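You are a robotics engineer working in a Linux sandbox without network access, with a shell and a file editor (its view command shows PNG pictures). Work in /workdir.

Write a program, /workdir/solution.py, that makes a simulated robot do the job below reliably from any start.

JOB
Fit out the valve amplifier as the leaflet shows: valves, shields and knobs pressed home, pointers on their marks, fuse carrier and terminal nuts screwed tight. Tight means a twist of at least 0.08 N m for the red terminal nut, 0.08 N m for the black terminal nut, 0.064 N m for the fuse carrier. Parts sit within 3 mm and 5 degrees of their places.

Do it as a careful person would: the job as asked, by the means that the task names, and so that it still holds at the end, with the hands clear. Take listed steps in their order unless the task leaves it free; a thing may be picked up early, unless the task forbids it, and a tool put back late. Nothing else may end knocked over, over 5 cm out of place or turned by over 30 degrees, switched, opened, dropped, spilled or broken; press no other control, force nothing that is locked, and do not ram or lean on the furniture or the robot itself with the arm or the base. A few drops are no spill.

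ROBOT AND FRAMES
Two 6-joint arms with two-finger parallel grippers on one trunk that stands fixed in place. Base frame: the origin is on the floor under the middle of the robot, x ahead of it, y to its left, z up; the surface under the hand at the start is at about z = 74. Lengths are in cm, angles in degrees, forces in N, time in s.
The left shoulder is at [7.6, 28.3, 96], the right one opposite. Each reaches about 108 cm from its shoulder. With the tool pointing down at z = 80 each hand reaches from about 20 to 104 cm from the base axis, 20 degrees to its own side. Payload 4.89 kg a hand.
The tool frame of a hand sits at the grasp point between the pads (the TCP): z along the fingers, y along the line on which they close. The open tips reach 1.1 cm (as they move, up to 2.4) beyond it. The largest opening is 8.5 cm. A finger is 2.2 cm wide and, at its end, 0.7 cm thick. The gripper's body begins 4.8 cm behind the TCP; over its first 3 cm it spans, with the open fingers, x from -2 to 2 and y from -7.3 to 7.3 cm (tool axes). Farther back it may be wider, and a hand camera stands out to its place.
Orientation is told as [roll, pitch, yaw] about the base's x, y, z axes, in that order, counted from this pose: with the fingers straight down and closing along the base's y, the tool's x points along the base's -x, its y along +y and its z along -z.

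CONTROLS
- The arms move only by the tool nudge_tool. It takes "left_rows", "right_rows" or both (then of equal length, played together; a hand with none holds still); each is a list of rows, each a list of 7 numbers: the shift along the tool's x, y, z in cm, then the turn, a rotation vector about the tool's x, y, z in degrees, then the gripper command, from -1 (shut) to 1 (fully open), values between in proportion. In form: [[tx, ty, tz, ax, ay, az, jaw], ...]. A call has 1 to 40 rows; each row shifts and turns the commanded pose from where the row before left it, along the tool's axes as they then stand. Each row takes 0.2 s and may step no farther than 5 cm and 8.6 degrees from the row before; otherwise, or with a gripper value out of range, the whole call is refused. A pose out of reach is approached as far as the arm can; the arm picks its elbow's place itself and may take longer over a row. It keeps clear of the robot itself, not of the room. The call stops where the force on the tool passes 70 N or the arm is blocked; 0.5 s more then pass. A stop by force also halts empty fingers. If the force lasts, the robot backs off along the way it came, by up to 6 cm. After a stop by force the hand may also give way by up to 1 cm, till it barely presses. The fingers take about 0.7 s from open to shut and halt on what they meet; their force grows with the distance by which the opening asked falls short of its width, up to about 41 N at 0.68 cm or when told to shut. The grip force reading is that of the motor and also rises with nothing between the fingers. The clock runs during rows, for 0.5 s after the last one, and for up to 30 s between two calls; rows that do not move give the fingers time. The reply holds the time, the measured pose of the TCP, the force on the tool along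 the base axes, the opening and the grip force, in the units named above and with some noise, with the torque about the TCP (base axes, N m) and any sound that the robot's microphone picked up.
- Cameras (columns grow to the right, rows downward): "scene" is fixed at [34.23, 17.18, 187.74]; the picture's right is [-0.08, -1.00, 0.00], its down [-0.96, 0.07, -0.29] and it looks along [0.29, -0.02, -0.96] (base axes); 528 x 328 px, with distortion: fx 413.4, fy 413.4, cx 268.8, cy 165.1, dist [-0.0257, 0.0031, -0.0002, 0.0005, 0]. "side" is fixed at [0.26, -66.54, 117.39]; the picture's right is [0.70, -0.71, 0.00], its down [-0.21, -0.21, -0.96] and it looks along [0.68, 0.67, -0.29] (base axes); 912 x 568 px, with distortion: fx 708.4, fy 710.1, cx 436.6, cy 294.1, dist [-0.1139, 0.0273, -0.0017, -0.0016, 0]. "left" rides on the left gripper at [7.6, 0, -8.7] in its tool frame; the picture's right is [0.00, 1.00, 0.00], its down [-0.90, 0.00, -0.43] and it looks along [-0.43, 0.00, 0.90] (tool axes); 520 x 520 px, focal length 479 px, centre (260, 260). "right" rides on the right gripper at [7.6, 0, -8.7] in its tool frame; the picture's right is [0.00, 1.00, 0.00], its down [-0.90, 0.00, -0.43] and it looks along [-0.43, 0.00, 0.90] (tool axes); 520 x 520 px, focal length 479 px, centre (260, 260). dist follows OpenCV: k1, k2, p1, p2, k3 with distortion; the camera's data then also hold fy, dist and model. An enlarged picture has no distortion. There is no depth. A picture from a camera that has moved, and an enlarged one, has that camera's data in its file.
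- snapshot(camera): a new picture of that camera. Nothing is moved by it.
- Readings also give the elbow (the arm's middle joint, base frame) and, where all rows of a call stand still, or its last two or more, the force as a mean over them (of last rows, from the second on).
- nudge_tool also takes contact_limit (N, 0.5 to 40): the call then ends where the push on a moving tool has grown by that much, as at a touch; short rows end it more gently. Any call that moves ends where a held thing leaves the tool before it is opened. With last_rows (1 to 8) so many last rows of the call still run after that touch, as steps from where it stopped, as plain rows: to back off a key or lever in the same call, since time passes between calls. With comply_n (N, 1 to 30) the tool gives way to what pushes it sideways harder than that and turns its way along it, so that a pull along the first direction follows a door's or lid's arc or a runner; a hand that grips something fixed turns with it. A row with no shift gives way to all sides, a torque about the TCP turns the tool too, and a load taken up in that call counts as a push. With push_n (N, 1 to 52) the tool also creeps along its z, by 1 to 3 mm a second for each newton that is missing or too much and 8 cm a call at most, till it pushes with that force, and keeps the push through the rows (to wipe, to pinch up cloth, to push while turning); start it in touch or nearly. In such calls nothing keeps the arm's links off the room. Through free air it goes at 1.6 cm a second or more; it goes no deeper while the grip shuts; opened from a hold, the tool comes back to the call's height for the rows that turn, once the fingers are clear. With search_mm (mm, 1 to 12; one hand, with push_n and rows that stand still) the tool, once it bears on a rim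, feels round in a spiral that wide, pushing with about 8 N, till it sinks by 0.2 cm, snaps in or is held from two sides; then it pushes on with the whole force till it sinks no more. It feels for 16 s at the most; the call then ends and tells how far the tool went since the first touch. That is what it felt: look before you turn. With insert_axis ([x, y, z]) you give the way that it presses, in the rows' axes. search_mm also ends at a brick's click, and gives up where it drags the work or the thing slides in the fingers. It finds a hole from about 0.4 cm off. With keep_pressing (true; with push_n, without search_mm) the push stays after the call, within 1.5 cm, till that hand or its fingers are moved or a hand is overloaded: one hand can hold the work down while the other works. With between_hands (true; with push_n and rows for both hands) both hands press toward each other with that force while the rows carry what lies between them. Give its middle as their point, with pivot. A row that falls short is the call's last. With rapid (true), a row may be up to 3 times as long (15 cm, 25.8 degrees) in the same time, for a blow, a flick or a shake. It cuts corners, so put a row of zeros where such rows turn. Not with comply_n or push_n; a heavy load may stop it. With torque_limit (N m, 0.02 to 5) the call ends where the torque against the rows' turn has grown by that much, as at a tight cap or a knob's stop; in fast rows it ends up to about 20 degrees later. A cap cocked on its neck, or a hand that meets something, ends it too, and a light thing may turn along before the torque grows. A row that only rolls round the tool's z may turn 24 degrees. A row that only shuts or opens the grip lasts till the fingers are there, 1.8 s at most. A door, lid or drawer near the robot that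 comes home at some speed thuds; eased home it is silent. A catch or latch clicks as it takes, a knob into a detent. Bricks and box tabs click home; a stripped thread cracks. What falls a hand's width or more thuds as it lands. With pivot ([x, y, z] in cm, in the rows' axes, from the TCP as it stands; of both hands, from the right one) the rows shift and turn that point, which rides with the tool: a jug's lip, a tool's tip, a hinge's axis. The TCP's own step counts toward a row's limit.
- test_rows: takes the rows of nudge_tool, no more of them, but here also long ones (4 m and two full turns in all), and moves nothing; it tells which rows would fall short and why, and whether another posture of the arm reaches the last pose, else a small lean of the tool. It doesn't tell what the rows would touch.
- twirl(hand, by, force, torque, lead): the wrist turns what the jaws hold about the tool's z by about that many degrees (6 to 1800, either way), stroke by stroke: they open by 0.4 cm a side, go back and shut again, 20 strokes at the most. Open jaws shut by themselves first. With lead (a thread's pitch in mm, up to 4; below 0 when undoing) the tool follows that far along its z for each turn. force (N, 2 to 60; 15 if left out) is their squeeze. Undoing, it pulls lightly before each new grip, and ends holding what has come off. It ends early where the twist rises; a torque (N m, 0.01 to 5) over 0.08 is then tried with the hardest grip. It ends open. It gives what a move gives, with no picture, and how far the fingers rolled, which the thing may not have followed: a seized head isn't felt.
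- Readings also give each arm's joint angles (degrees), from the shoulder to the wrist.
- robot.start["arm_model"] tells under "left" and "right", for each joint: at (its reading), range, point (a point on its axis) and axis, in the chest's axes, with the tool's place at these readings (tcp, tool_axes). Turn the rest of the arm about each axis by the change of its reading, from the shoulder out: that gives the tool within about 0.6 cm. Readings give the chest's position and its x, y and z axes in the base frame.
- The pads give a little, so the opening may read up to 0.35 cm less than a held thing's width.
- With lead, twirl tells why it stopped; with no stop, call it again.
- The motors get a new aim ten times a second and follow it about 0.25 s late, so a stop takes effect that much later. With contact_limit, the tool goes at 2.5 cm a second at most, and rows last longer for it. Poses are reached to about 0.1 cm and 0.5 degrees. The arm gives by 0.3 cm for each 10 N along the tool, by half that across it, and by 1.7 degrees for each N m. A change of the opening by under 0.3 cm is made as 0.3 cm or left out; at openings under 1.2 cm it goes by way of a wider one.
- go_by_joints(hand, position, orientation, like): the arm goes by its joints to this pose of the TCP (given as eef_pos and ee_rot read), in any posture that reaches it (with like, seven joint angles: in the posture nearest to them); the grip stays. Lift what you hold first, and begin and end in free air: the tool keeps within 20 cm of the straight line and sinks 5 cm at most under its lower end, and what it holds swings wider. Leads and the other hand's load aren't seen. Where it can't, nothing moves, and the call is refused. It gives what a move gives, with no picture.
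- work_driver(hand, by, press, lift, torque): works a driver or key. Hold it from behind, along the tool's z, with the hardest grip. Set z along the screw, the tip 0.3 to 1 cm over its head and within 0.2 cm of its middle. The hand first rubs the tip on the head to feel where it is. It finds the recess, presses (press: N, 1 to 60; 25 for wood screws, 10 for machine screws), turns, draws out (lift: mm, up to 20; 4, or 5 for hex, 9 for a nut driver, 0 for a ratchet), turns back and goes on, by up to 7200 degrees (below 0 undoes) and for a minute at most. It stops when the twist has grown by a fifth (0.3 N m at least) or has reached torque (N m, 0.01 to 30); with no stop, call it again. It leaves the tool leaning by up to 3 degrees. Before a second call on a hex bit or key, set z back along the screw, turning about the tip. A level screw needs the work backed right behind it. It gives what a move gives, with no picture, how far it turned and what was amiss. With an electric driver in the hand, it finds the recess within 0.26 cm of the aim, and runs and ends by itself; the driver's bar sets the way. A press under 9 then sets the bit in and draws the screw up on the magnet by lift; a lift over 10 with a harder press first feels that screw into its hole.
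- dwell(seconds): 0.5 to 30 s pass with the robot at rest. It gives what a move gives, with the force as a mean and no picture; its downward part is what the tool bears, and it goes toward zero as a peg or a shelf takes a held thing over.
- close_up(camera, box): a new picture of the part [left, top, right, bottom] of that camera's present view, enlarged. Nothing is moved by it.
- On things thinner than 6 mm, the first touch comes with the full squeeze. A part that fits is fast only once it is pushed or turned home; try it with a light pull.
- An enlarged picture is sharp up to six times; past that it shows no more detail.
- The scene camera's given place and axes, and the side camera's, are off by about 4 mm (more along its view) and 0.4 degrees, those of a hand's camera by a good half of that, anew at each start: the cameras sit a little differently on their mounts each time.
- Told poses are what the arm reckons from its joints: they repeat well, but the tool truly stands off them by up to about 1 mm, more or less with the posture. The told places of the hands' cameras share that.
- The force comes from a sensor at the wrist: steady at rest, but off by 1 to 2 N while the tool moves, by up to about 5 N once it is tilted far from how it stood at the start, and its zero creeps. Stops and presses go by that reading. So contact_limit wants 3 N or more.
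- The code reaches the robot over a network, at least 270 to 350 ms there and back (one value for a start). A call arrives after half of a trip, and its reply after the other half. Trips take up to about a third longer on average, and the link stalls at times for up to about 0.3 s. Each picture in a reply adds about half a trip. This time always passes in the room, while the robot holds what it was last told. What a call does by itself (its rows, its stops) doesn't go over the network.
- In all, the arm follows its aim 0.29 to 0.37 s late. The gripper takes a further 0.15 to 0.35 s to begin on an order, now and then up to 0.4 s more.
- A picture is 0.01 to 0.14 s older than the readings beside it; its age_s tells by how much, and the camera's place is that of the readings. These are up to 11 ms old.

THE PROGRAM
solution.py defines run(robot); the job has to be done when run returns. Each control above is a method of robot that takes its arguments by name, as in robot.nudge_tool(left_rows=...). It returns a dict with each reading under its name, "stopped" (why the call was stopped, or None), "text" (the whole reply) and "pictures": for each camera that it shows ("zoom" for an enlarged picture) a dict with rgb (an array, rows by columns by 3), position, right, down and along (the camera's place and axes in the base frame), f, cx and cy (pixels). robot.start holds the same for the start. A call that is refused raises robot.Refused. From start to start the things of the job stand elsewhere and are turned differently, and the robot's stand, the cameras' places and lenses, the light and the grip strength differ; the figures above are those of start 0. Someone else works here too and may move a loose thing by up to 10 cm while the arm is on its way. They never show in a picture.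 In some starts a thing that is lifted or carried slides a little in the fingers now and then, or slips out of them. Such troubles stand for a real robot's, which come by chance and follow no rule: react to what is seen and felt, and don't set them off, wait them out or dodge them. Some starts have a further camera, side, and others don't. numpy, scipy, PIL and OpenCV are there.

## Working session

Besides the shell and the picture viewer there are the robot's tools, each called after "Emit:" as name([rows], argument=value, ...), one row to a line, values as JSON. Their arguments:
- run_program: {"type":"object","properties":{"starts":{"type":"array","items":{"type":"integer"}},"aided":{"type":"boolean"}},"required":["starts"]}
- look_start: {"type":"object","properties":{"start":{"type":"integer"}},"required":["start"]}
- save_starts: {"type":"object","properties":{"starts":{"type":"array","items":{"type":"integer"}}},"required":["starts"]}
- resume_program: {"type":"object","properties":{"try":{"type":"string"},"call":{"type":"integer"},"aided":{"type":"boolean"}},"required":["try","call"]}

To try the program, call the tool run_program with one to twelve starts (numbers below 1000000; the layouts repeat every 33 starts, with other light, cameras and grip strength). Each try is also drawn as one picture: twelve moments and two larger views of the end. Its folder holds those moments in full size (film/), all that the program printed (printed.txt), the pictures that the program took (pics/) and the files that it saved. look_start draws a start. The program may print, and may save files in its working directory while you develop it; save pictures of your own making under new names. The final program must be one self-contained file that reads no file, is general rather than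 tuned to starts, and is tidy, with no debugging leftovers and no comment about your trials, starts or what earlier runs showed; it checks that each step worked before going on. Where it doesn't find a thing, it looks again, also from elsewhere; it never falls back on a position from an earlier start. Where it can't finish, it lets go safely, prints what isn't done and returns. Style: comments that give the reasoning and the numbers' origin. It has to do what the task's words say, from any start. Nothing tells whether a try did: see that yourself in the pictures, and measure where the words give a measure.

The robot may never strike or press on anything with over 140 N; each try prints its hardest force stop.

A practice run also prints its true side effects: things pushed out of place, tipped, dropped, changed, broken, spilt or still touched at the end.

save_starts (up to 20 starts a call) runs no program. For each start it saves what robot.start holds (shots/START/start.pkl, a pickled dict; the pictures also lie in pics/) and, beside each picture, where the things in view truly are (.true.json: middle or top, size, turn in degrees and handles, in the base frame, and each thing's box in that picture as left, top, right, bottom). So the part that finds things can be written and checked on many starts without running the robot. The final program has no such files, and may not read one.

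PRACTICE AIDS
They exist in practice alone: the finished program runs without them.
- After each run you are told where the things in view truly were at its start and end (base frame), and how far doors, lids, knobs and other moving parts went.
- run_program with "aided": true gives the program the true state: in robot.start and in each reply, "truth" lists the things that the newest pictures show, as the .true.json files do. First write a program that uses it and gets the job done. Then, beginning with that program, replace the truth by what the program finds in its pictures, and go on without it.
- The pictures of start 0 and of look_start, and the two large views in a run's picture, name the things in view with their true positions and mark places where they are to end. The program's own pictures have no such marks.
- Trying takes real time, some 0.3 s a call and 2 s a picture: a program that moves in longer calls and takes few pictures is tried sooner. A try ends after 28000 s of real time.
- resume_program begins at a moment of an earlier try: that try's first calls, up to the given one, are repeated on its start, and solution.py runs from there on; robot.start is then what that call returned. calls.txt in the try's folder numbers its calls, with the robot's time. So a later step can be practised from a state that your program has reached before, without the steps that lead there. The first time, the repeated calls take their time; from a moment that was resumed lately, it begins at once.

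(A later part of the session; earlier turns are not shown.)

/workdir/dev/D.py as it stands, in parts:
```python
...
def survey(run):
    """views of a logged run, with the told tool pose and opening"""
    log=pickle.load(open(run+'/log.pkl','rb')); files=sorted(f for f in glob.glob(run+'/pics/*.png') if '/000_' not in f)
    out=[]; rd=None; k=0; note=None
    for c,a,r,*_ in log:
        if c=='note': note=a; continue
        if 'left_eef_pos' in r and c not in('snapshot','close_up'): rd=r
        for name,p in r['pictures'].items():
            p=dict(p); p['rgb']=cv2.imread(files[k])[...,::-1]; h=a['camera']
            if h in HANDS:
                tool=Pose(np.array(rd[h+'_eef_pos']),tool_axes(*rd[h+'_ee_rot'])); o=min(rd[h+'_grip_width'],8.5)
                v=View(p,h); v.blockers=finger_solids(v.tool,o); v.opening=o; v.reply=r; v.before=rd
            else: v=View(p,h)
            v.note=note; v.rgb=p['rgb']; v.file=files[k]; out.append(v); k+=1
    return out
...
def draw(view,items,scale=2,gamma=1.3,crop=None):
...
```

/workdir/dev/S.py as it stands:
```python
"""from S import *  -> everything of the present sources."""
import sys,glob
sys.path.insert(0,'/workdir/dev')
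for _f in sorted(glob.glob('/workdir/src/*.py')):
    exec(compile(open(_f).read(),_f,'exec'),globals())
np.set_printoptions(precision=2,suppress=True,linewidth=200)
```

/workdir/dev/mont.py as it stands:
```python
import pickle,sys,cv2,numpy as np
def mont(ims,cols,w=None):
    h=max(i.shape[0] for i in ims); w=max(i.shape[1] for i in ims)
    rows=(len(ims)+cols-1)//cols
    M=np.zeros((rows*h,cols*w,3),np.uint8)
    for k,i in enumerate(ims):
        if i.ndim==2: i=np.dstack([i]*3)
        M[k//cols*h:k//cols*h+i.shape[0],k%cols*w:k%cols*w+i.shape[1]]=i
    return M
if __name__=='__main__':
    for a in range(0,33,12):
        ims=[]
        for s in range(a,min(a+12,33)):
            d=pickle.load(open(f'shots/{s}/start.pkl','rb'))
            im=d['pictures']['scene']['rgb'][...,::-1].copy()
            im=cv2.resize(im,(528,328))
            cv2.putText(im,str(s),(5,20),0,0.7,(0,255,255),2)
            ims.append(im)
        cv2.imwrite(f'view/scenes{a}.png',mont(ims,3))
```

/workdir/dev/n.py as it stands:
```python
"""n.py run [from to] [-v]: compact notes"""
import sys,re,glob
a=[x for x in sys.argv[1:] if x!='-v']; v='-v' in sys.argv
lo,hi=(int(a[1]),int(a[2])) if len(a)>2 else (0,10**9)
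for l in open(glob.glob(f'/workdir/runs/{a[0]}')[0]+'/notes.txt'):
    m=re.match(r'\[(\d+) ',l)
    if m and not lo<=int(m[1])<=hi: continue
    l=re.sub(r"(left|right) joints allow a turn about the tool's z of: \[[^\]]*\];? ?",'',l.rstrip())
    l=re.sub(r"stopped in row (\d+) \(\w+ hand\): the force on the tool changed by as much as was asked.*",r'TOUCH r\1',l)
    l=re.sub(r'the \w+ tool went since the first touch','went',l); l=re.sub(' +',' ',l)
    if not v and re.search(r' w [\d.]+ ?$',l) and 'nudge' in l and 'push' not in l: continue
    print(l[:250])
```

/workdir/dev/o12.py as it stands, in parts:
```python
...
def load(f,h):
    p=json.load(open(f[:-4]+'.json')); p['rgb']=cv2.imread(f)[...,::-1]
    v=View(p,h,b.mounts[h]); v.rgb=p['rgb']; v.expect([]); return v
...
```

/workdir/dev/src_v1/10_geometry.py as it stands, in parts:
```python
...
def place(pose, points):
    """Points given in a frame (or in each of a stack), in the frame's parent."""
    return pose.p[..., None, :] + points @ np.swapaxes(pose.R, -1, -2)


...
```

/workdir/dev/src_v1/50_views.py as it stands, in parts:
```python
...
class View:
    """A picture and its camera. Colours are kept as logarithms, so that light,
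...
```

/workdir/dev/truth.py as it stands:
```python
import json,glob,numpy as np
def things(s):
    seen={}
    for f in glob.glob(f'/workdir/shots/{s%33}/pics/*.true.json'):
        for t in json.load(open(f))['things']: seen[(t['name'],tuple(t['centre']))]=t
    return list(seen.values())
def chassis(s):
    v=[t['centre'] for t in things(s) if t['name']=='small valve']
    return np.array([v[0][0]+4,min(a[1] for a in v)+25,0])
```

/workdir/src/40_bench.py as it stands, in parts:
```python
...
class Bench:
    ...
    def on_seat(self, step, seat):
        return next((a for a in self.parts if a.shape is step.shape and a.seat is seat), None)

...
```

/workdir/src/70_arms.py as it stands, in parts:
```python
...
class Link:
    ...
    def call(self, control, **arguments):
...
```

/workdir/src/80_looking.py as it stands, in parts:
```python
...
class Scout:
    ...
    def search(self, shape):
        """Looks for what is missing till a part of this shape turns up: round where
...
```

```bash
cd /workdir && python dev/n.py 015_start34 0 135 | cut -c1-170
```

```text
[0 t0] board 0.68
[38 t73] calibrate 0.75 [83.02 7.88 73.98] yaw -0.11
[38 t73] leaflet 0.78 [15.05 0.14 -0. ]
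[38 t73] find_parts 15 of 15
[38 t73] == 0 red terminal nut -> red post
[43 t101] measured(2) 0.71 red terminal nut [61.12 16.83 74.91] ax[-1. -0.05 -0.02] moved 0.10 mark 0.50
[43 t101] plan right slant 45 lean 46 cost 1.4 w 1.96/3.06 straight True
[46 t114] confirm [-0.15 0.07 -0. ] 1.3 merit 0.60
[48 t120] take w 1.83 off 0.03 -0.00
[52 t130] in_hand foot [-0.2 -0.04 2.93] d [-0.27 -0.04 0.5 ] turn [-0.1 5.3 0.1] edges 0.77
[54 t132] in_hand foot [-0.21 -0.04 2.95] d [-0.02 0. 0.02] turn [-0.1 0. 0.1] edges 0.77
[55 t136] . nudge r [89.77 -1.49 83.74] F [-2.1 -0.1 0.2] w 1.83 TOUCH r13
[56 t146] . nudge r {'push_n': 7} [89.87 -2.07 82.36] F [-2.5 -0.9 0.4] w 1.83 went: [0.11, -0.56, -1.37]; stopped in row 8 (right hand): it sank and bears again, or is h
[59 t151] on_seat(1) None
[62 t163] on_seat(2) None
[64 t167] on_seat(3) None
[70 t177] find_parts 1 of 1 red terminal nut [89.94 -1.73 80.91] ax[-0.03 -1. 0.05]
[75 t196] measured(2) 0.70 red terminal nut [89.77 -1.54 80.94] ax[-0.01 -1. -0.02] moved 0.25 mark 0.50
[75 t196] plan right slant 45 lean 46 cost 1.3 w 1.96/3.06 straight True
[77 t200] confirm [ 0.02 -0.07 0. ] 0.5 merit 0.52
[79 t206] take w 1.83 off -0.03 -0.00
[83 t216] in_hand foot [-0.12 -0.01 3.01] d [-0.27 -0.01 0.55] turn [-0.2 5.8 0.2] edges 0.76
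[85 t218] in_hand foot [-0.14 0. 3.04] d [-0.02 0.01 0.02] turn [-0.1 0. 0.1] edges 0.77
[86 t222] . nudge r [89.84 -1.47 83.84] F [-2.7 -0.6 0.1] w 1.83 TOUCH r13
[87 t232] . nudge r {'push_n': 7} [89.76 -2.09 82.43] F [-2. -0.6 0.4] w 1.83 went: [-0.08, -0.61, -1.41]; stopped in row 8 (right hand): it sank and bears again, or is h
[90 t236] on_seat(1) None
[93 t248] on_seat(2) None
[95 t252] on_seat(3) None
[101 t262] find_parts 1 of 1 red terminal nut [89.7 -1.66 80.88] ax[ 0.03 -1. 0.02]
[106 t281] measured(2) 0.70 red terminal nut [89.55 -1.53 80.95] ax[-0.01 -1. -0.01] moved 0.21 mark 0.50
[106 t281] plan right slant 45 lean 46 cost 1.3 w 1.96/3.06 straight True
[108 t285] confirm [ 0.02 -0.05 -0. ] 0.7 merit 0.50
[110 t292] take w 1.83 off 0.04 0.01
[114 t301] in_hand foot [-0.31 -0.03 3.27] d [-0.41 -0.03 0.78] turn [-0.1 5.8 0.1] edges 0.74
[116 t304] in_hand foot [-0.31 -0.02 3.28] d [-0. 0.01 0. ] turn [-0.1 0.1 0.1] edges 0.73
[117 t308] . nudge r [89.82 -1.79 83.82] F [-2.2 -0.7 0. ] w 1.83 TOUCH r13
[118 t316] . nudge r {'push_n': 7} [89.68 -2.18 82.41] F [-2.4 -0.7 0.5] w 1.83 went: [-0.16, -0.39, -1.4]; stopped in row 8 (right hand): it sank and bears again, or is 
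[121 t320] on_seat(1) None
[124 t332] on_seat(2) None
[126 t336] on_seat(3) None
[132 t346] find_parts 1 of 1 red terminal nut [89.69 -1.75 80.87] ax[-0.1 -0.99 0.05]
```

```bash
cd /workdir && cat > dev/v.py <<'E'
"""v.py run call[,call..] [x,y,z width]: the snapshots at these calls (optionally cropped round a point) -> view/a.png"""
from D import *
run=glob.glob('/workdir/runs/'+sys.argv[1])[0]; calls=list(map(int,sys.argv[2].split(',')))
log=pickle.load(open(run+'/log.pkl','rb')); files=sorted((f for f in glob.glob(run+'/pics/*.png') if '/000_' not in f),key=lambda f:int(os.path.basename(f).split('_')[0]))
idx={}; k=0
for i,(c,a,r,*_) in enumerate(log):
    for name,p in r['pictures'].items(): idx[i+1]=(files[k],name,p); k+=1
ims=[]
for c in calls:
    c=max(i for i in idx if i<=c); f,h,p=idx[c]; p=dict(p); p['rgb']=cv2.imread(f)[...,::-1]; v=View(p,h); v.rgb=p['rgb']
    if len(sys.argv)>3:
        pt=place(v.tool,np.array([[0,0,2.5]]))[0] if sys.argv[3]=='tip' else np.array(list(map(float,sys.argv[3].split(','))))
        im=draw(v,[],crop=(pt,float(sys.argv[4])))
    else: im=draw(v,[],scale=0.8)
    cv2.putText(im,f'{c} {h}',(4,14),0,0.5,(0,255,255),1); ims.append(im)
n=min(3,len(ims)) if len(ims)!=4 else 2
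while len(ims)%n: ims.append(0*ims[0])
cv2.imwrite('/workdir/view/'+os.environ.get('O','a')+'.png',np.vstack([np.hstack(ims[i:i+n]) for i in range(0,len(ims),n)]))
E
python dev/v.py 015_start34 41,43,46 61.1,16.8,74.9 6; O=b python dev/v.py 015_start34 52,54,59 tip 8; python - <<'E'
import cv2,numpy as np
cv2.imwrite('/workdir/view/a.png',np.vstack([cv2.imread('/workdir/view/a.png'),cv2.imread('/workdir/view/b.png')]))
E
```

```text
(no output)
```

View /workdir/view/a.png

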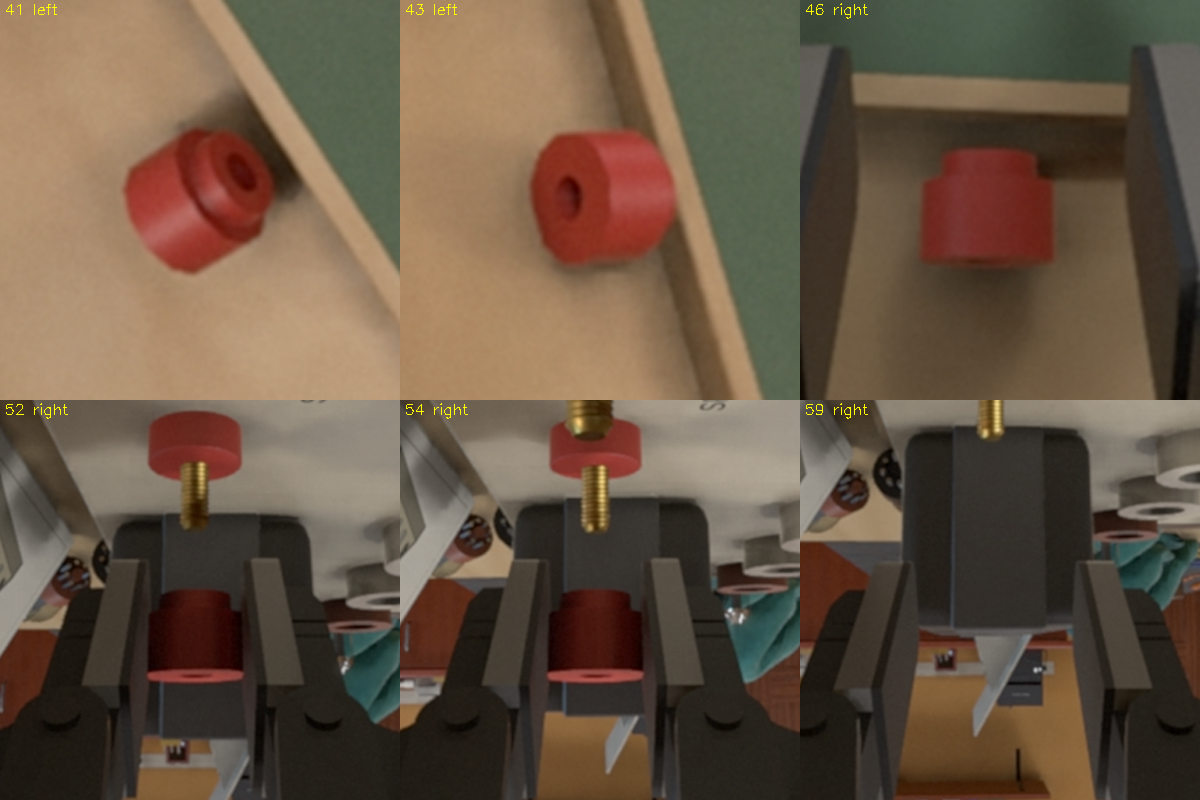

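```bash
cd /workdir && cat > dev/ins.py <<'E'
"""one line per insertion"""
import sys,re,glob,subprocess
for run in sys.argv[2:]:
  for d in sorted(glob.glob('/workdir/runs/'+run)):
    cur=None
    for l in open(d+'/notes.txt'):
        l=re.sub(' +',' ',l.strip()); c=l.split()[0][1:]
        if '] == ' in l: name=l.split('== ')[1].split(' -> ')[0]
        if ' plan ' in l: plan=' '.join(l.split(' plan ')[1].split()[:3])
        if ' take ' in l: cur=dict(c=c,w=l.split('take w ')[1].split()[0],ih=[],went='')
        if cur is None: continue
        if 'in_hand' in l: cur['ih'].append(re.search(r'd (\[.*?\]) turn \[(.*?)\] edges (\S+)',l).groups())
        if 'push_n' in l: m=re.search(r'touch: (\[.*?\])',l); cur['went']+=(m.group(1) if m else '')+(' snap' if 'snap' in l else '')
        if 'on_seat(1)' in l or 'TROUBLE' in l:
            if cur['ih']:
                dd=[[float(x) for x in a[0][1:-1].split()] for a in cur['ih']]; big=max(max(map(abs,a)) for a in dd)
                w=[float(x) for x in re.findall(r'-?\d+\.\d+',cur['went'])]
                if big>float(sys.argv[1]) or 'None' in l or 'TROUBLE' in l or (w and max(map(abs,w[:2]))>.25):
                    print(d.split('start')[1],cur['c'],name,plan,cur['w'],' '.join(f"{a[0]}/{a[1].split()[1]}/{a[2]}" for a in cur['ih'][:3]),'went',cur['went'][:40],'|',l.split('] ',1)[1][:52])
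            cur=None
E
python dev/ins.py 0.25 '015_start3[5-9]' '015_start[4-6]*' | cut -c1-230
```

```text
36 161 5 pointer knob left slant 0 2.48 [-0.17 -0.03 0.35]/0.2/0.92 [-0. 0. 0.01]/-0.1/0.87 went [-0.1, -0.05, -1.09] snap | on_seat(1) [-0.03 -0. -0. ] tilt 0.1 yaw 0.4 edges 0
37 66 1 black terminal nut left slant 45 1.85 [-0.4 -0.02 0.64]/5.6/0.82 [ 0. -0.02 -0.01]/0.1/0.80 went [0.0, 0.03, -0.36] | on_seat(1) None
37 111 1 black terminal nut left slant 45 1.85 [-0.35 -0.04 0.61]/5.8/0.84 [-0.01 0.01 0.01]/0.1/0.83 went [-0.28, 0.2, -1.28] | on_seat(1) None
38 128 3 pointer knob right slant 0 2.48 [-0.13 -0.02 0.31]/0.9/0.87 went [-0.16, 0.0, -1.1] snap | on_seat(1) [-0.02 0.01 -0.01] tilt 0.1 yaw -0.5 edge
38 235 8 valve shield right slant 30 2.73 [-0.3 -0.03 0.54]/-1.6/0.77 [ 0. 0. -0.]/-0.2/0.75 went [0.0, 0.25, -0.81] | on_seat(1) [0.03 0.03 0. ] tilt 0.4 yaw 0.0 edges 0.
39 242 8 valve shield left slant 30 2.71 [-0.16 -0. 0.33]/0.6/0.86 went [-0.04, -0.25, -0.9] snap | on_seat(1) [-0. -0.02 -0.11] tilt 0.1 yaw -0.0 edges
43 102 2 fuse carrier left slant 60 1.72 [-0.33 -0.01 0.39]/-2.4/0.72 [-0.06 -0.01 0.05]/-0.9/0.72 went [0.06, -0.45, -1.69] | on_seat(1) [-0.01 -0.02 0.28] tilt 0.2 yaw -0.1 edge
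43 131 3 pointer knob left slant 0 2.57 [-0.02 -0.13 -0.22]/-17.5/0.86 [-0.14 0.02 0.25]/-9.4/0.96 [-0. -0. -0.]/-0.1/0.96 went [-0.08, -0.03, -0.51] | on_seat(1) None
43 158 3 pointer knob left slant 0 2.44 [ 0.09 -0.01 0.08]/0.8/0.79 [-0. -0. 0.05]/0.5/0.72 [-0.02 0. 0.32]/2.5/0.83 went [-0.06, -0.07, 0.0][-0.1, -0.04, 0.0][0. | TROUBLE the pointer knob does not find its way onto 
48 121 3 pointer knob right slant 0 2.48 [-0.17 -0. 0.31]/-0.8/0.85 went [-0.06, 0.08, -1.07] snap | on_seat(1) [-0.02 0. 0. ] tilt 0.3 yaw -0.1 edges 0.
48 240 9 valve shield right slant 30 2.74 [ 0.04 -0. -0.06]/-1./0.81 went [0.03, -0.3, -0.06] | on_seat(1) [-0.02 0.02 0.02] tilt 0.1 yaw 0.0 edges 
48 349 13 power valve right slant 60 3.24 [-0.22 0.01 0.28]/-3.4/0.70 [-0.02 0. 0.02]/-0.2/0.69 went [0.06, 0.25, -0.76] | on_seat(1) None
51 276 10 rectifier valve left slant 45 3.27 [ 0.14 -0.03 -0.11]/2.1/0.65 went [-0.33, 0.25, -0.76] | on_seat(1) [ 0.08 -0.09 0.51] tilt 2.5 yaw 0.0 edges
52 114 3 pointer knob right slant 0 2.48 [-0.08 0.01 0.26]/0.4/0.86 went [0.06, -0.02, -0.12] snap | on_seat(1) [ 0.02 0.01 -0.01] tilt 0.1 yaw 0.6 edges
52 366 14 power valve left slant 45 2.88 [ 0.05 -0.02 -0.06]/1.2/0.69 went [-0.36, -0.03, -0.06] | on_seat(1) [-0.08 0. -0.03] tilt 0.8 yaw -0.1 edges 
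64 114 3 pointer knob right slant 0 2.48 [ 0.41 0.04 -0.67]/0.4/0.87 [-0. -0. 0.01]/0./0.78 went [-0.28, 0.31, -1.24] snap | on_seat(1) [-0. -0. -0.02] tilt 0.1 yaw 0.7 edges 0.
64 268 10 rectifier valve left slant 60 3.28 [-0.11 0.02 0.06]/-0.8/0.64 went [0.02, 0.34, -0.65] | on_seat(1) None
64 372 10 rectifier valve left slant 60 3.32 [0.25 0.02 0.67]/-3./0.70 [ 0.03 0.01 -0. ]/0.4/0.68 went [-0.02, -0.12, -0.84] snap | on_seat(1) [-0. 0.11 0.19] tilt 0.9 yaw -0.1 edges 0
```

```bash
cd /workdir; ls; wc -l src/*.py; ls dev; cat src/10_geometry.py src/20_robot.py
```

```text
dev
pics
runs
shots
solution.py
src
start0
view
   199 src/10_geometry.py
   131 src/20_robot.py
   156 src/30_shapes.py
   162 src/40_bench.py
   174 src/50_views.py
    54 src/55_colours.py
   175 src/60_finding.py
   304 src/65_parts.py
   264 src/70_arms.py
   248 src/75_plans.py
   205 src/80_looking.py
   155 src/85_handling.py
   131 src/90_job.py
  2358 total
D.py
S.py
ba.py
ba2.pkl
ba2.py
ba3.py
ba4.py
build.py
c1.py
c2.py
cache
cached.py
cal005.pkl
chain.py
cmd.py
col.pkl
dry.py
e1.py
e2.py
e3.py
e4.py
e5.py
e6.py
e7.py
e7data.py
e8.py
ed.py
fake.py
ins.py
io_.py
kin.py
lab.py
labels.pkl
lib0.py
lib1.py
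log.py
m.py
mk7.py
mont.py
n.py
o1.py
o10.py
o11.py
o12.py
o13.py
o2.py
o3.py
o4.py
o5.py
o6.py
o7.py
o8.py
o9.py
opt.py
p1.py
p2.py
q1.py
q2.py
q3.py
q4.py
q5.py
r1.py
r2.py
r3.py
r4.py
r5.py
r6.py
src_v1
summ.py
t1.py
t2.py
t3.py
t4.py
t5.py
t6.py
t_lean.py
t_rec.py
truth.py
v.py
from collections import namedtuple
from dataclasses import dataclass, field, replace
from functools import lru_cache
import itertools

import cv2
import numpy as np
from scipy import ndimage
from scipy.spatial.transform import Rotation

# ----------------------------------------------------------------------------
# Geometry (cm and degrees throughout)
# ----------------------------------------------------------------------------

X, Y, UP = np.eye(3)
HANDS = ("left", "right")
SIDE = {"left": 1.0, "right": -1.0}

# A pose is a position p and a matrix R whose columns are the frame's axes.
# Most functions also take stacks of them.
Pose = namedtuple("Pose", "p R")


class Trouble(Exception):
    """A step did not work; the message says what was seen or felt."""


def unit(v):
    v = np.asarray(v, float)
    return v / np.maximum(np.linalg.norm(v, axis=-1, keepdims=True), 1e-12)


def length(v):
    return np.linalg.norm(v, axis=-1)


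def dot(a, b):
    return np.sum(a * b, axis=-1)


def turn(rotation_vector):
    return Rotation.from_rotvec(rotation_vector, degrees=True).as_matrix()


def turn_between(Ra, Rb):
    """The rotation vector from axes Ra to axes Rb, along the axes Ra."""
    return Rotation.from_matrix(np.swapaxes(Ra, -1, -2) @ Rb).as_rotvec(degrees=True)


def angle(a, b):
    return np.degrees(np.arccos(np.clip(dot(unit(a), unit(b)), -1, 1)))


def heading(degrees):
    a = np.radians(degrees)
    return np.stack([np.cos(a), np.sin(a), np.zeros_like(a)], -1)


def bearing(v):
    return np.degrees(np.arctan2(v[..., 1], v[..., 0]))


def wrap(degrees):
    return (degrees + 180) % 360 - 180


def axes_about(z, hint=UP):
    """Axes with this z, and with x as near to the hint as it can be."""
    x = hint - dot(hint, z)[..., None] * z
    spare = X - z[..., :1] * z
    x = unit(np.where(length(x)[..., None] > 1e-3, x, spare))
    return np.stack([x, np.cross(z, x), z], -1)


def tool_axes(roll, pitch, yaw):
    """The tool's axes for an orientation as the robot tells it."""
    lean = Rotation.from_euler("xyz", [roll, pitch, yaw], degrees=True).as_matrix()
    return lean @ np.diag([-1.0, 1.0, -1.0])


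def place(pose, points):
    """Points given in a frame (or in each of a stack), in the frame's parent."""
    return pose.p[..., None, :] + points @ np.swapaxes(pose.R, -1, -2)


def compose(a, b):
    return Pose(a.p + (a.R @ b.p[..., None])[..., 0], a.R @ b.R)


def inverse(a):
    back = np.swapaxes(a.R, -1, -2)
    return Pose(-(back @ a.p[..., None])[..., 0], back)


def shifted(pose, by):
    return Pose(pose.p + by, pose.R)


def swung(pose, axis, about):
    """The pose turned about a point, the shortest way, till its z is this axis."""
    R = turn(angle(pose.R[:, 2], axis) * unit(np.cross(pose.R[:, 2], axis)))
    return Pose(about + R @ (pose.p - about), R @ pose.R)


def pick_out(poses, index):
    return Pose(poses.p[index], poses.R[index])


def stack(poses):
    return Pose(np.array([a.p for a in poses]), np.array([a.R for a in poses]))


@dataclass
class Solid:
    """A box, or a cylinder about its z, with its half sizes."""
    pose: Pose
    half: np.ndarray
    round: bool = False
    material: str = None

    def distance(self, points):
        """Signed distance from the surface."""
        q = np.abs((points - self.pose.p) @ self.pose.R)
        if self.round:
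            q = [np.hypot(q[..., 0], q[..., 1]) - self.half[0], q[..., 2] - self.half[2]]
        else:
            q = [q[..., k] - self.half[k] for k in range(3)]
        outside = np.sqrt(sum(np.maximum(a, 0) ** 2 for a in q))
        return outside + np.minimum(np.maximum.reduce(q), 0)

    def corners(self):
        return place(self.pose, self.half * np.array(list(itertools.product((-1, 1), repeat=3))))

    def entry(self, eye, rays):
        """At what multiple of its length each ray from the eye meets this solid."""
        o = (eye - self.pose.p) @ self.pose.R
        d = rays @ self.pose.R
        d = np.where(np.abs(d) < 1e-9, 1e-9, d)
        a, b = (-self.half - o) / d, (self.half - o) / d
        enter, leave = np.minimum(a, b).max(-1), np.maximum(a, b).min(-1)
        if self.round:
            dd = d[..., 0] ** 2 + d[..., 1] ** 2
            middle = -(d[..., 0] * o[0] + d[..., 1] * o[1]) / dd
            square = middle ** 2 - (o[0] ** 2 + o[1] ** 2 - self.half[0] ** 2) / dd
            half_chord = np.sqrt(np.maximum(square, 0))
            enter = np.maximum(enter, middle - half_chord)
            leave = np.minimum(leave, middle + half_chord)
        return np.where((enter < leave) & (leave > 0), enter, np.inf)


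class Heap:
    """A soft thing, given by the 1 cm cubes that it fills."""

    def __init__(self, frame, corner, filled):
        self.frame, self.corner = frame, corner
        self.field = ndimage.distance_transform_edt(~filled) - ndimage.distance_transform_edt(filled)
        self.field -= 0.5 * np.sign(self.field)
        ends = box(frame, *np.column_stack([corner, corner + filled.shape]))
        self.pose, self.half = ends.pose, ends.half

    def distance(self, points):
        cells = (points - self.frame.p) @ self.frame.R - self.corner
        return ndimage.map_coordinates(self.field, cells.T, order=1, mode="nearest")


def box(frame, xs, ys, zs, material=None):
    low, high = np.array([xs, ys, zs], float).T
    return Solid(Pose(place(frame, (low + high)[None] / 2)[0], frame.R), (high - low) / 2,
                 material=material)


def cylinder(frame, x, y, radius, zs):
    solid = box(frame, (x - radius, x + radius), (y - radius, y + radius), zs)
    return replace(solid, round=True)


def clearance(solids, centres, radii):
    """Per row of spheres, the least gap to any solid (3 cm counts as far)."""
    gap = np.full(centres.shape[:-1], 3.0)
    flat = centres.reshape(-1, 3)
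    radii = np.broadcast_to(radii, gap.shape).ravel()
    gap = gap.ravel()
    for solid in solids:
        extent = np.abs(solid.pose.R) @ solid.half + 3.0
        near = np.nonzero(np.abs(flat[:, 2] - solid.pose.p[2]) < extent[2] + radii)[0]
        for k in (0, 1):
            near = near[np.abs(flat[near, k] - solid.pose.p[k]) < extent[k] + radii[near]]
        if len(near):
            gap[near] = np.minimum(gap[near], solid.distance(flat[near]) - radii[near])
    return gap.reshape(centres.shape[:-1]).min(-1)


def hidden(solids, eye, points):
    behind = np.zeros(points.shape[:-1], bool)
    for solid in solids:
        behind |= solid.entry(eye, points - eye) < 1
    return behind


# ----------------------------------------------------------------------------
# The robot's shape and kinematics
# ----------------------------------------------------------------------------

# Link lengths, read off robot.start["arm_model"] with all joints at zero. The
# right arm is the mirror image of the left.
SHOULDER = np.array([6.0, 42.0, 96.0])
UPPER_ARM, FOREARM, WRIST_SIDE, WRIST_LINK, WRIST_TO_TCP = 42.5, 39.2, 13.4, 10.0, 24.2
# The joints' ranges less a few degrees. The elbow stays bent and the fifth joint
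# away from 0 and 180, where the arm is singular.
JOINT_LOW = np.array([-165, -90, 9, -60, 22, -171])
JOINT_HIGH = np.array([165, 107, 158, 267, 158, 171])

FULL_OPENING = 8.5
# The hand camera in the tool frame; its axes are right, down and along.
CAMERA = Pose(np.array([7.6, 0, -8.7]),
              np.array([[0, -0.9025, -0.4307], [1, 0, 0], [0, -0.4307, 0.9025]]))
PAD_HALF_WIDTH, PAD_LENGTH, PAD_THICKNESS = 1.1, 3.75, 0.7

Posture = namedtuple("Posture", "joints slack elbow wrist_1 wrist_2 across link")


def posture(hand, pose):
    """Inverse kinematics, elbow up. `slack` is the angle left to the nearest
    joint limit: below zero the pose is out of reach."""
    mirror = np.array([1, SIDE[hand], 1])
    x, z = pose.R[..., 0] * mirror, pose.R[..., 2] * mirror
    wrist_2 = pose.p * mirror - WRIST_TO_TCP * z - SHOULDER
    rho = np.maximum(length(wrist_2[..., :2]), WRIST_SIDE + 1e-6)
    swing = bearing(wrist_2) + np.degrees(np.arcsin(WRIST_SIDE / rho))
    out, across = heading(swing), heading(swing + 90)
    link = unit(np.cross(z, across))
    wrist_1 = wrist_2 - WRIST_LINK * link
    r, h = dot(wrist_1, out), wrist_1[..., 2]
    cosine = (r * r + h * h - UPPER_ARM ** 2 - FOREARM ** 2) / (2 * UPPER_ARM * FOREARM)
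    bend = np.arccos(np.clip(cosine, -1, 1))
    lift = np.arctan2(r, h) - np.arctan2(FOREARM * np.sin(bend),
                                         UPPER_ARM + FOREARM * np.cos(bend))
    joints = np.degrees(np.stack([
        -np.radians(swing), lift, bend,
        lift + bend - np.arctan2(-link[..., 2], dot(link, out)),
        np.arccos(np.clip(-dot(z, across), -1, 1)),
        np.arctan2(dot(x, np.cross(z, link)), -dot(x, link))], -1))
    slack = np.minimum(joints - JOINT_LOW, JOINT_HIGH - joints).min(-1)
    elbow = UPPER_ARM * (np.sin(lift)[..., None] * out + np.cos(lift)[..., None] * UP)
    return Posture(joints, slack, *[(a + SHOULDER) * mirror for a in (elbow, wrist_1, wrist_2)],
                   across * mirror, link * mirror)


def tool_pose(hand, joints):
    """Forward kinematics, the inverse of `posture`."""
    mirror = np.array([1, SIDE[hand], 1])
    out, across = heading(-joints[..., 0]), heading(90 - joints[..., 0])
    _, lift, bend, q4, q5, q6 = np.radians(np.moveaxis(joints, -1, 0))[..., None]
    link = np.cos(lift + bend - q4) * out - np.sin(lift + bend - q4) * UP
    z = np.sin(q5) * np.cross(across, link) - np.cos(q5) * across
    x = np.sin(q6) * np.cross(z, link) - np.cos(q6) * link
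    p = SHOULDER - WRIST_SIDE * across + WRIST_LINK * link + WRIST_TO_TCP * z
    for reach, lean in ((UPPER_ARM, lift), (FOREARM, lift + bend)):
        p = p + reach * (np.sin(lean) * out + np.cos(lean) * UP)
    x, z = x * mirror, z * mirror
    return Pose(p * mirror, np.stack([x, np.cross(z, x), z], -1))


def arm_spheres(hand, pose):
    """Spheres round the elbow, forearm and wrist housings: centres and radii."""
    a = posture(hand, pose)
    forearm_end = a.wrist_1 + (WRIST_SIDE - 0.7) * a.across
    centres = [a.elbow + k * (forearm_end - a.elbow) for k in np.linspace(0, 1, 6)]
    centres += [a.wrist_1 + 5 * a.across, a.wrist_1, a.wrist_1 - 2 * a.link, a.wrist_2,
                a.wrist_2 - 2 * pose.R[..., 2]]
    return np.stack(centres, -2), np.array([7.5, 5.5, 5, 5, 5, 5.5, 5, 5, 5, 5, 5])


def tip_reach(opening):
    """How far the tips reach beyond the TCP: the fingers swing on 5.7 cm links,
    from 1.1 cm when open to 2.4 cm when nearly shut."""
    sideways = 3.72 - (FULL_OPENING - opening) / 2
    return np.sqrt(5.7 ** 2 - sideways ** 2) - 3.24


def hand_spheres(opening):
    """Spheres that fill the hand, in the tool frame: centres and radii. The
    sizes are the data sheet's, and the rest is taken from a side view."""
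    y, tip = opening / 2, tip_reach(opening)
    finger = [(x, y + t, tip, 0) for x in (-1.05, 1.05) for t in (0, PAD_THICKNESS)]
    finger += [(x, y + 0.35, tip - d, 0.35) for x in (-0.75, 0, 0.75) for d in (0.35, 1.1)]
    finger += [(x, y + 0.35, tip - d, 0.35) for x in (-0.75, 0.75) for d in (1.9, 2.7, 3.4)]
    finger += [(x, y + 0.95, tip - d, 0.38) for x in (-0.55, 0.55) for d in (0.95, 2, 3)]
    for x in (-0.9, 0.9):
        finger += [(x, y + 0.9, tip - 4.5, 0.85), (x, y + 2.0, tip - 4.9, 0.8),
                   (x, y / 2 + 4.0, tip - 6.9, 1.0), (x, y / 4 + 5.3, tip - 9.2, 1.1),
                   (x, y / 2 + 1.1, tip - 6.8, 0.9)]
    body = [(x, side, -6.0, 1.2) for x in (-0.8, 0.8) for side in (-1.2, 1.2)]
    # The gripper's base is 10.5 cm across from 8 cm behind the TCP on.
    body += [(4.35 * np.cos(a), 4.35 * np.sin(a), -8.9, 0.95) for a in np.arange(16) * np.pi / 8]
    body += [(0, 0, -13, 5.3), (0, 0, -17, 4.5), (0, 0, -20, 4.0)]
    body += [(6.2, 0, -11.4, 1.1), (8.1, -0.4, -9.9, 1.75), (8.1, 0.4, -9.9, 1.75)]
    spheres = np.array(finger + [(x, -side, z, r) for x, side, z, r in finger] + body)
    return spheres[:, :3], spheres[:, 3]


def finger_solids(tool, opening):
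    """The fingers as boxes, to tell what they hide from the hand's camera."""
    y, tip = opening / 2, tip_reach(opening)
    solids = []
    for side in (-1, 1):
        for half, near, far, zs in ((1.15, 0.0, 0.75, (tip - 4.0, tip + 0.05)),
                                    (1.05, 0.6, 1.45, (tip - 4.0, tip - 0.5)),
                                    (2.0, -0.1, 3.5, (-9.0, tip - 3.9))):
            solids.append(box(tool, (-half, half), sorted((side * (y + near), side * (y + far))), zs))
    return solids


def rod(start, end, radius):
    frame = Pose(start, axes_about(unit(end - start)))
    return cylinder(frame, 0, 0, radius, (0, length(end - start)))


def arm_solids(hand, pose, opening):
    """One arm and its hand, as obstacles to the other arm and to its view."""
    a = posture(hand, pose)
    forearm_end = a.wrist_1 + WRIST_SIDE * a.across
    z = pose.R[:, 2]
    return [rod(SHOULDER * [1, SIDE[hand], 1], a.elbow, 9.0),
            rod(a.elbow - 7 * unit(forearm_end - a.elbow), forearm_end, 6.5),
            rod(forearm_end + 5 * a.across, a.wrist_1 - 5 * a.across, 5.5),
            rod(a.wrist_1 - 6 * a.link, a.wrist_2 + 5 * a.link, 5.0),
            rod(a.wrist_2 - 6 * z, pose.p - 8 * z, 5.0),
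            box(pose, (-2, 2), (-7, 7), (-9.5, -4.8)),
            box(pose, (2, 10), (-2.2, 2.2), (-12.5, -8))] + finger_solids(pose, opening)
```

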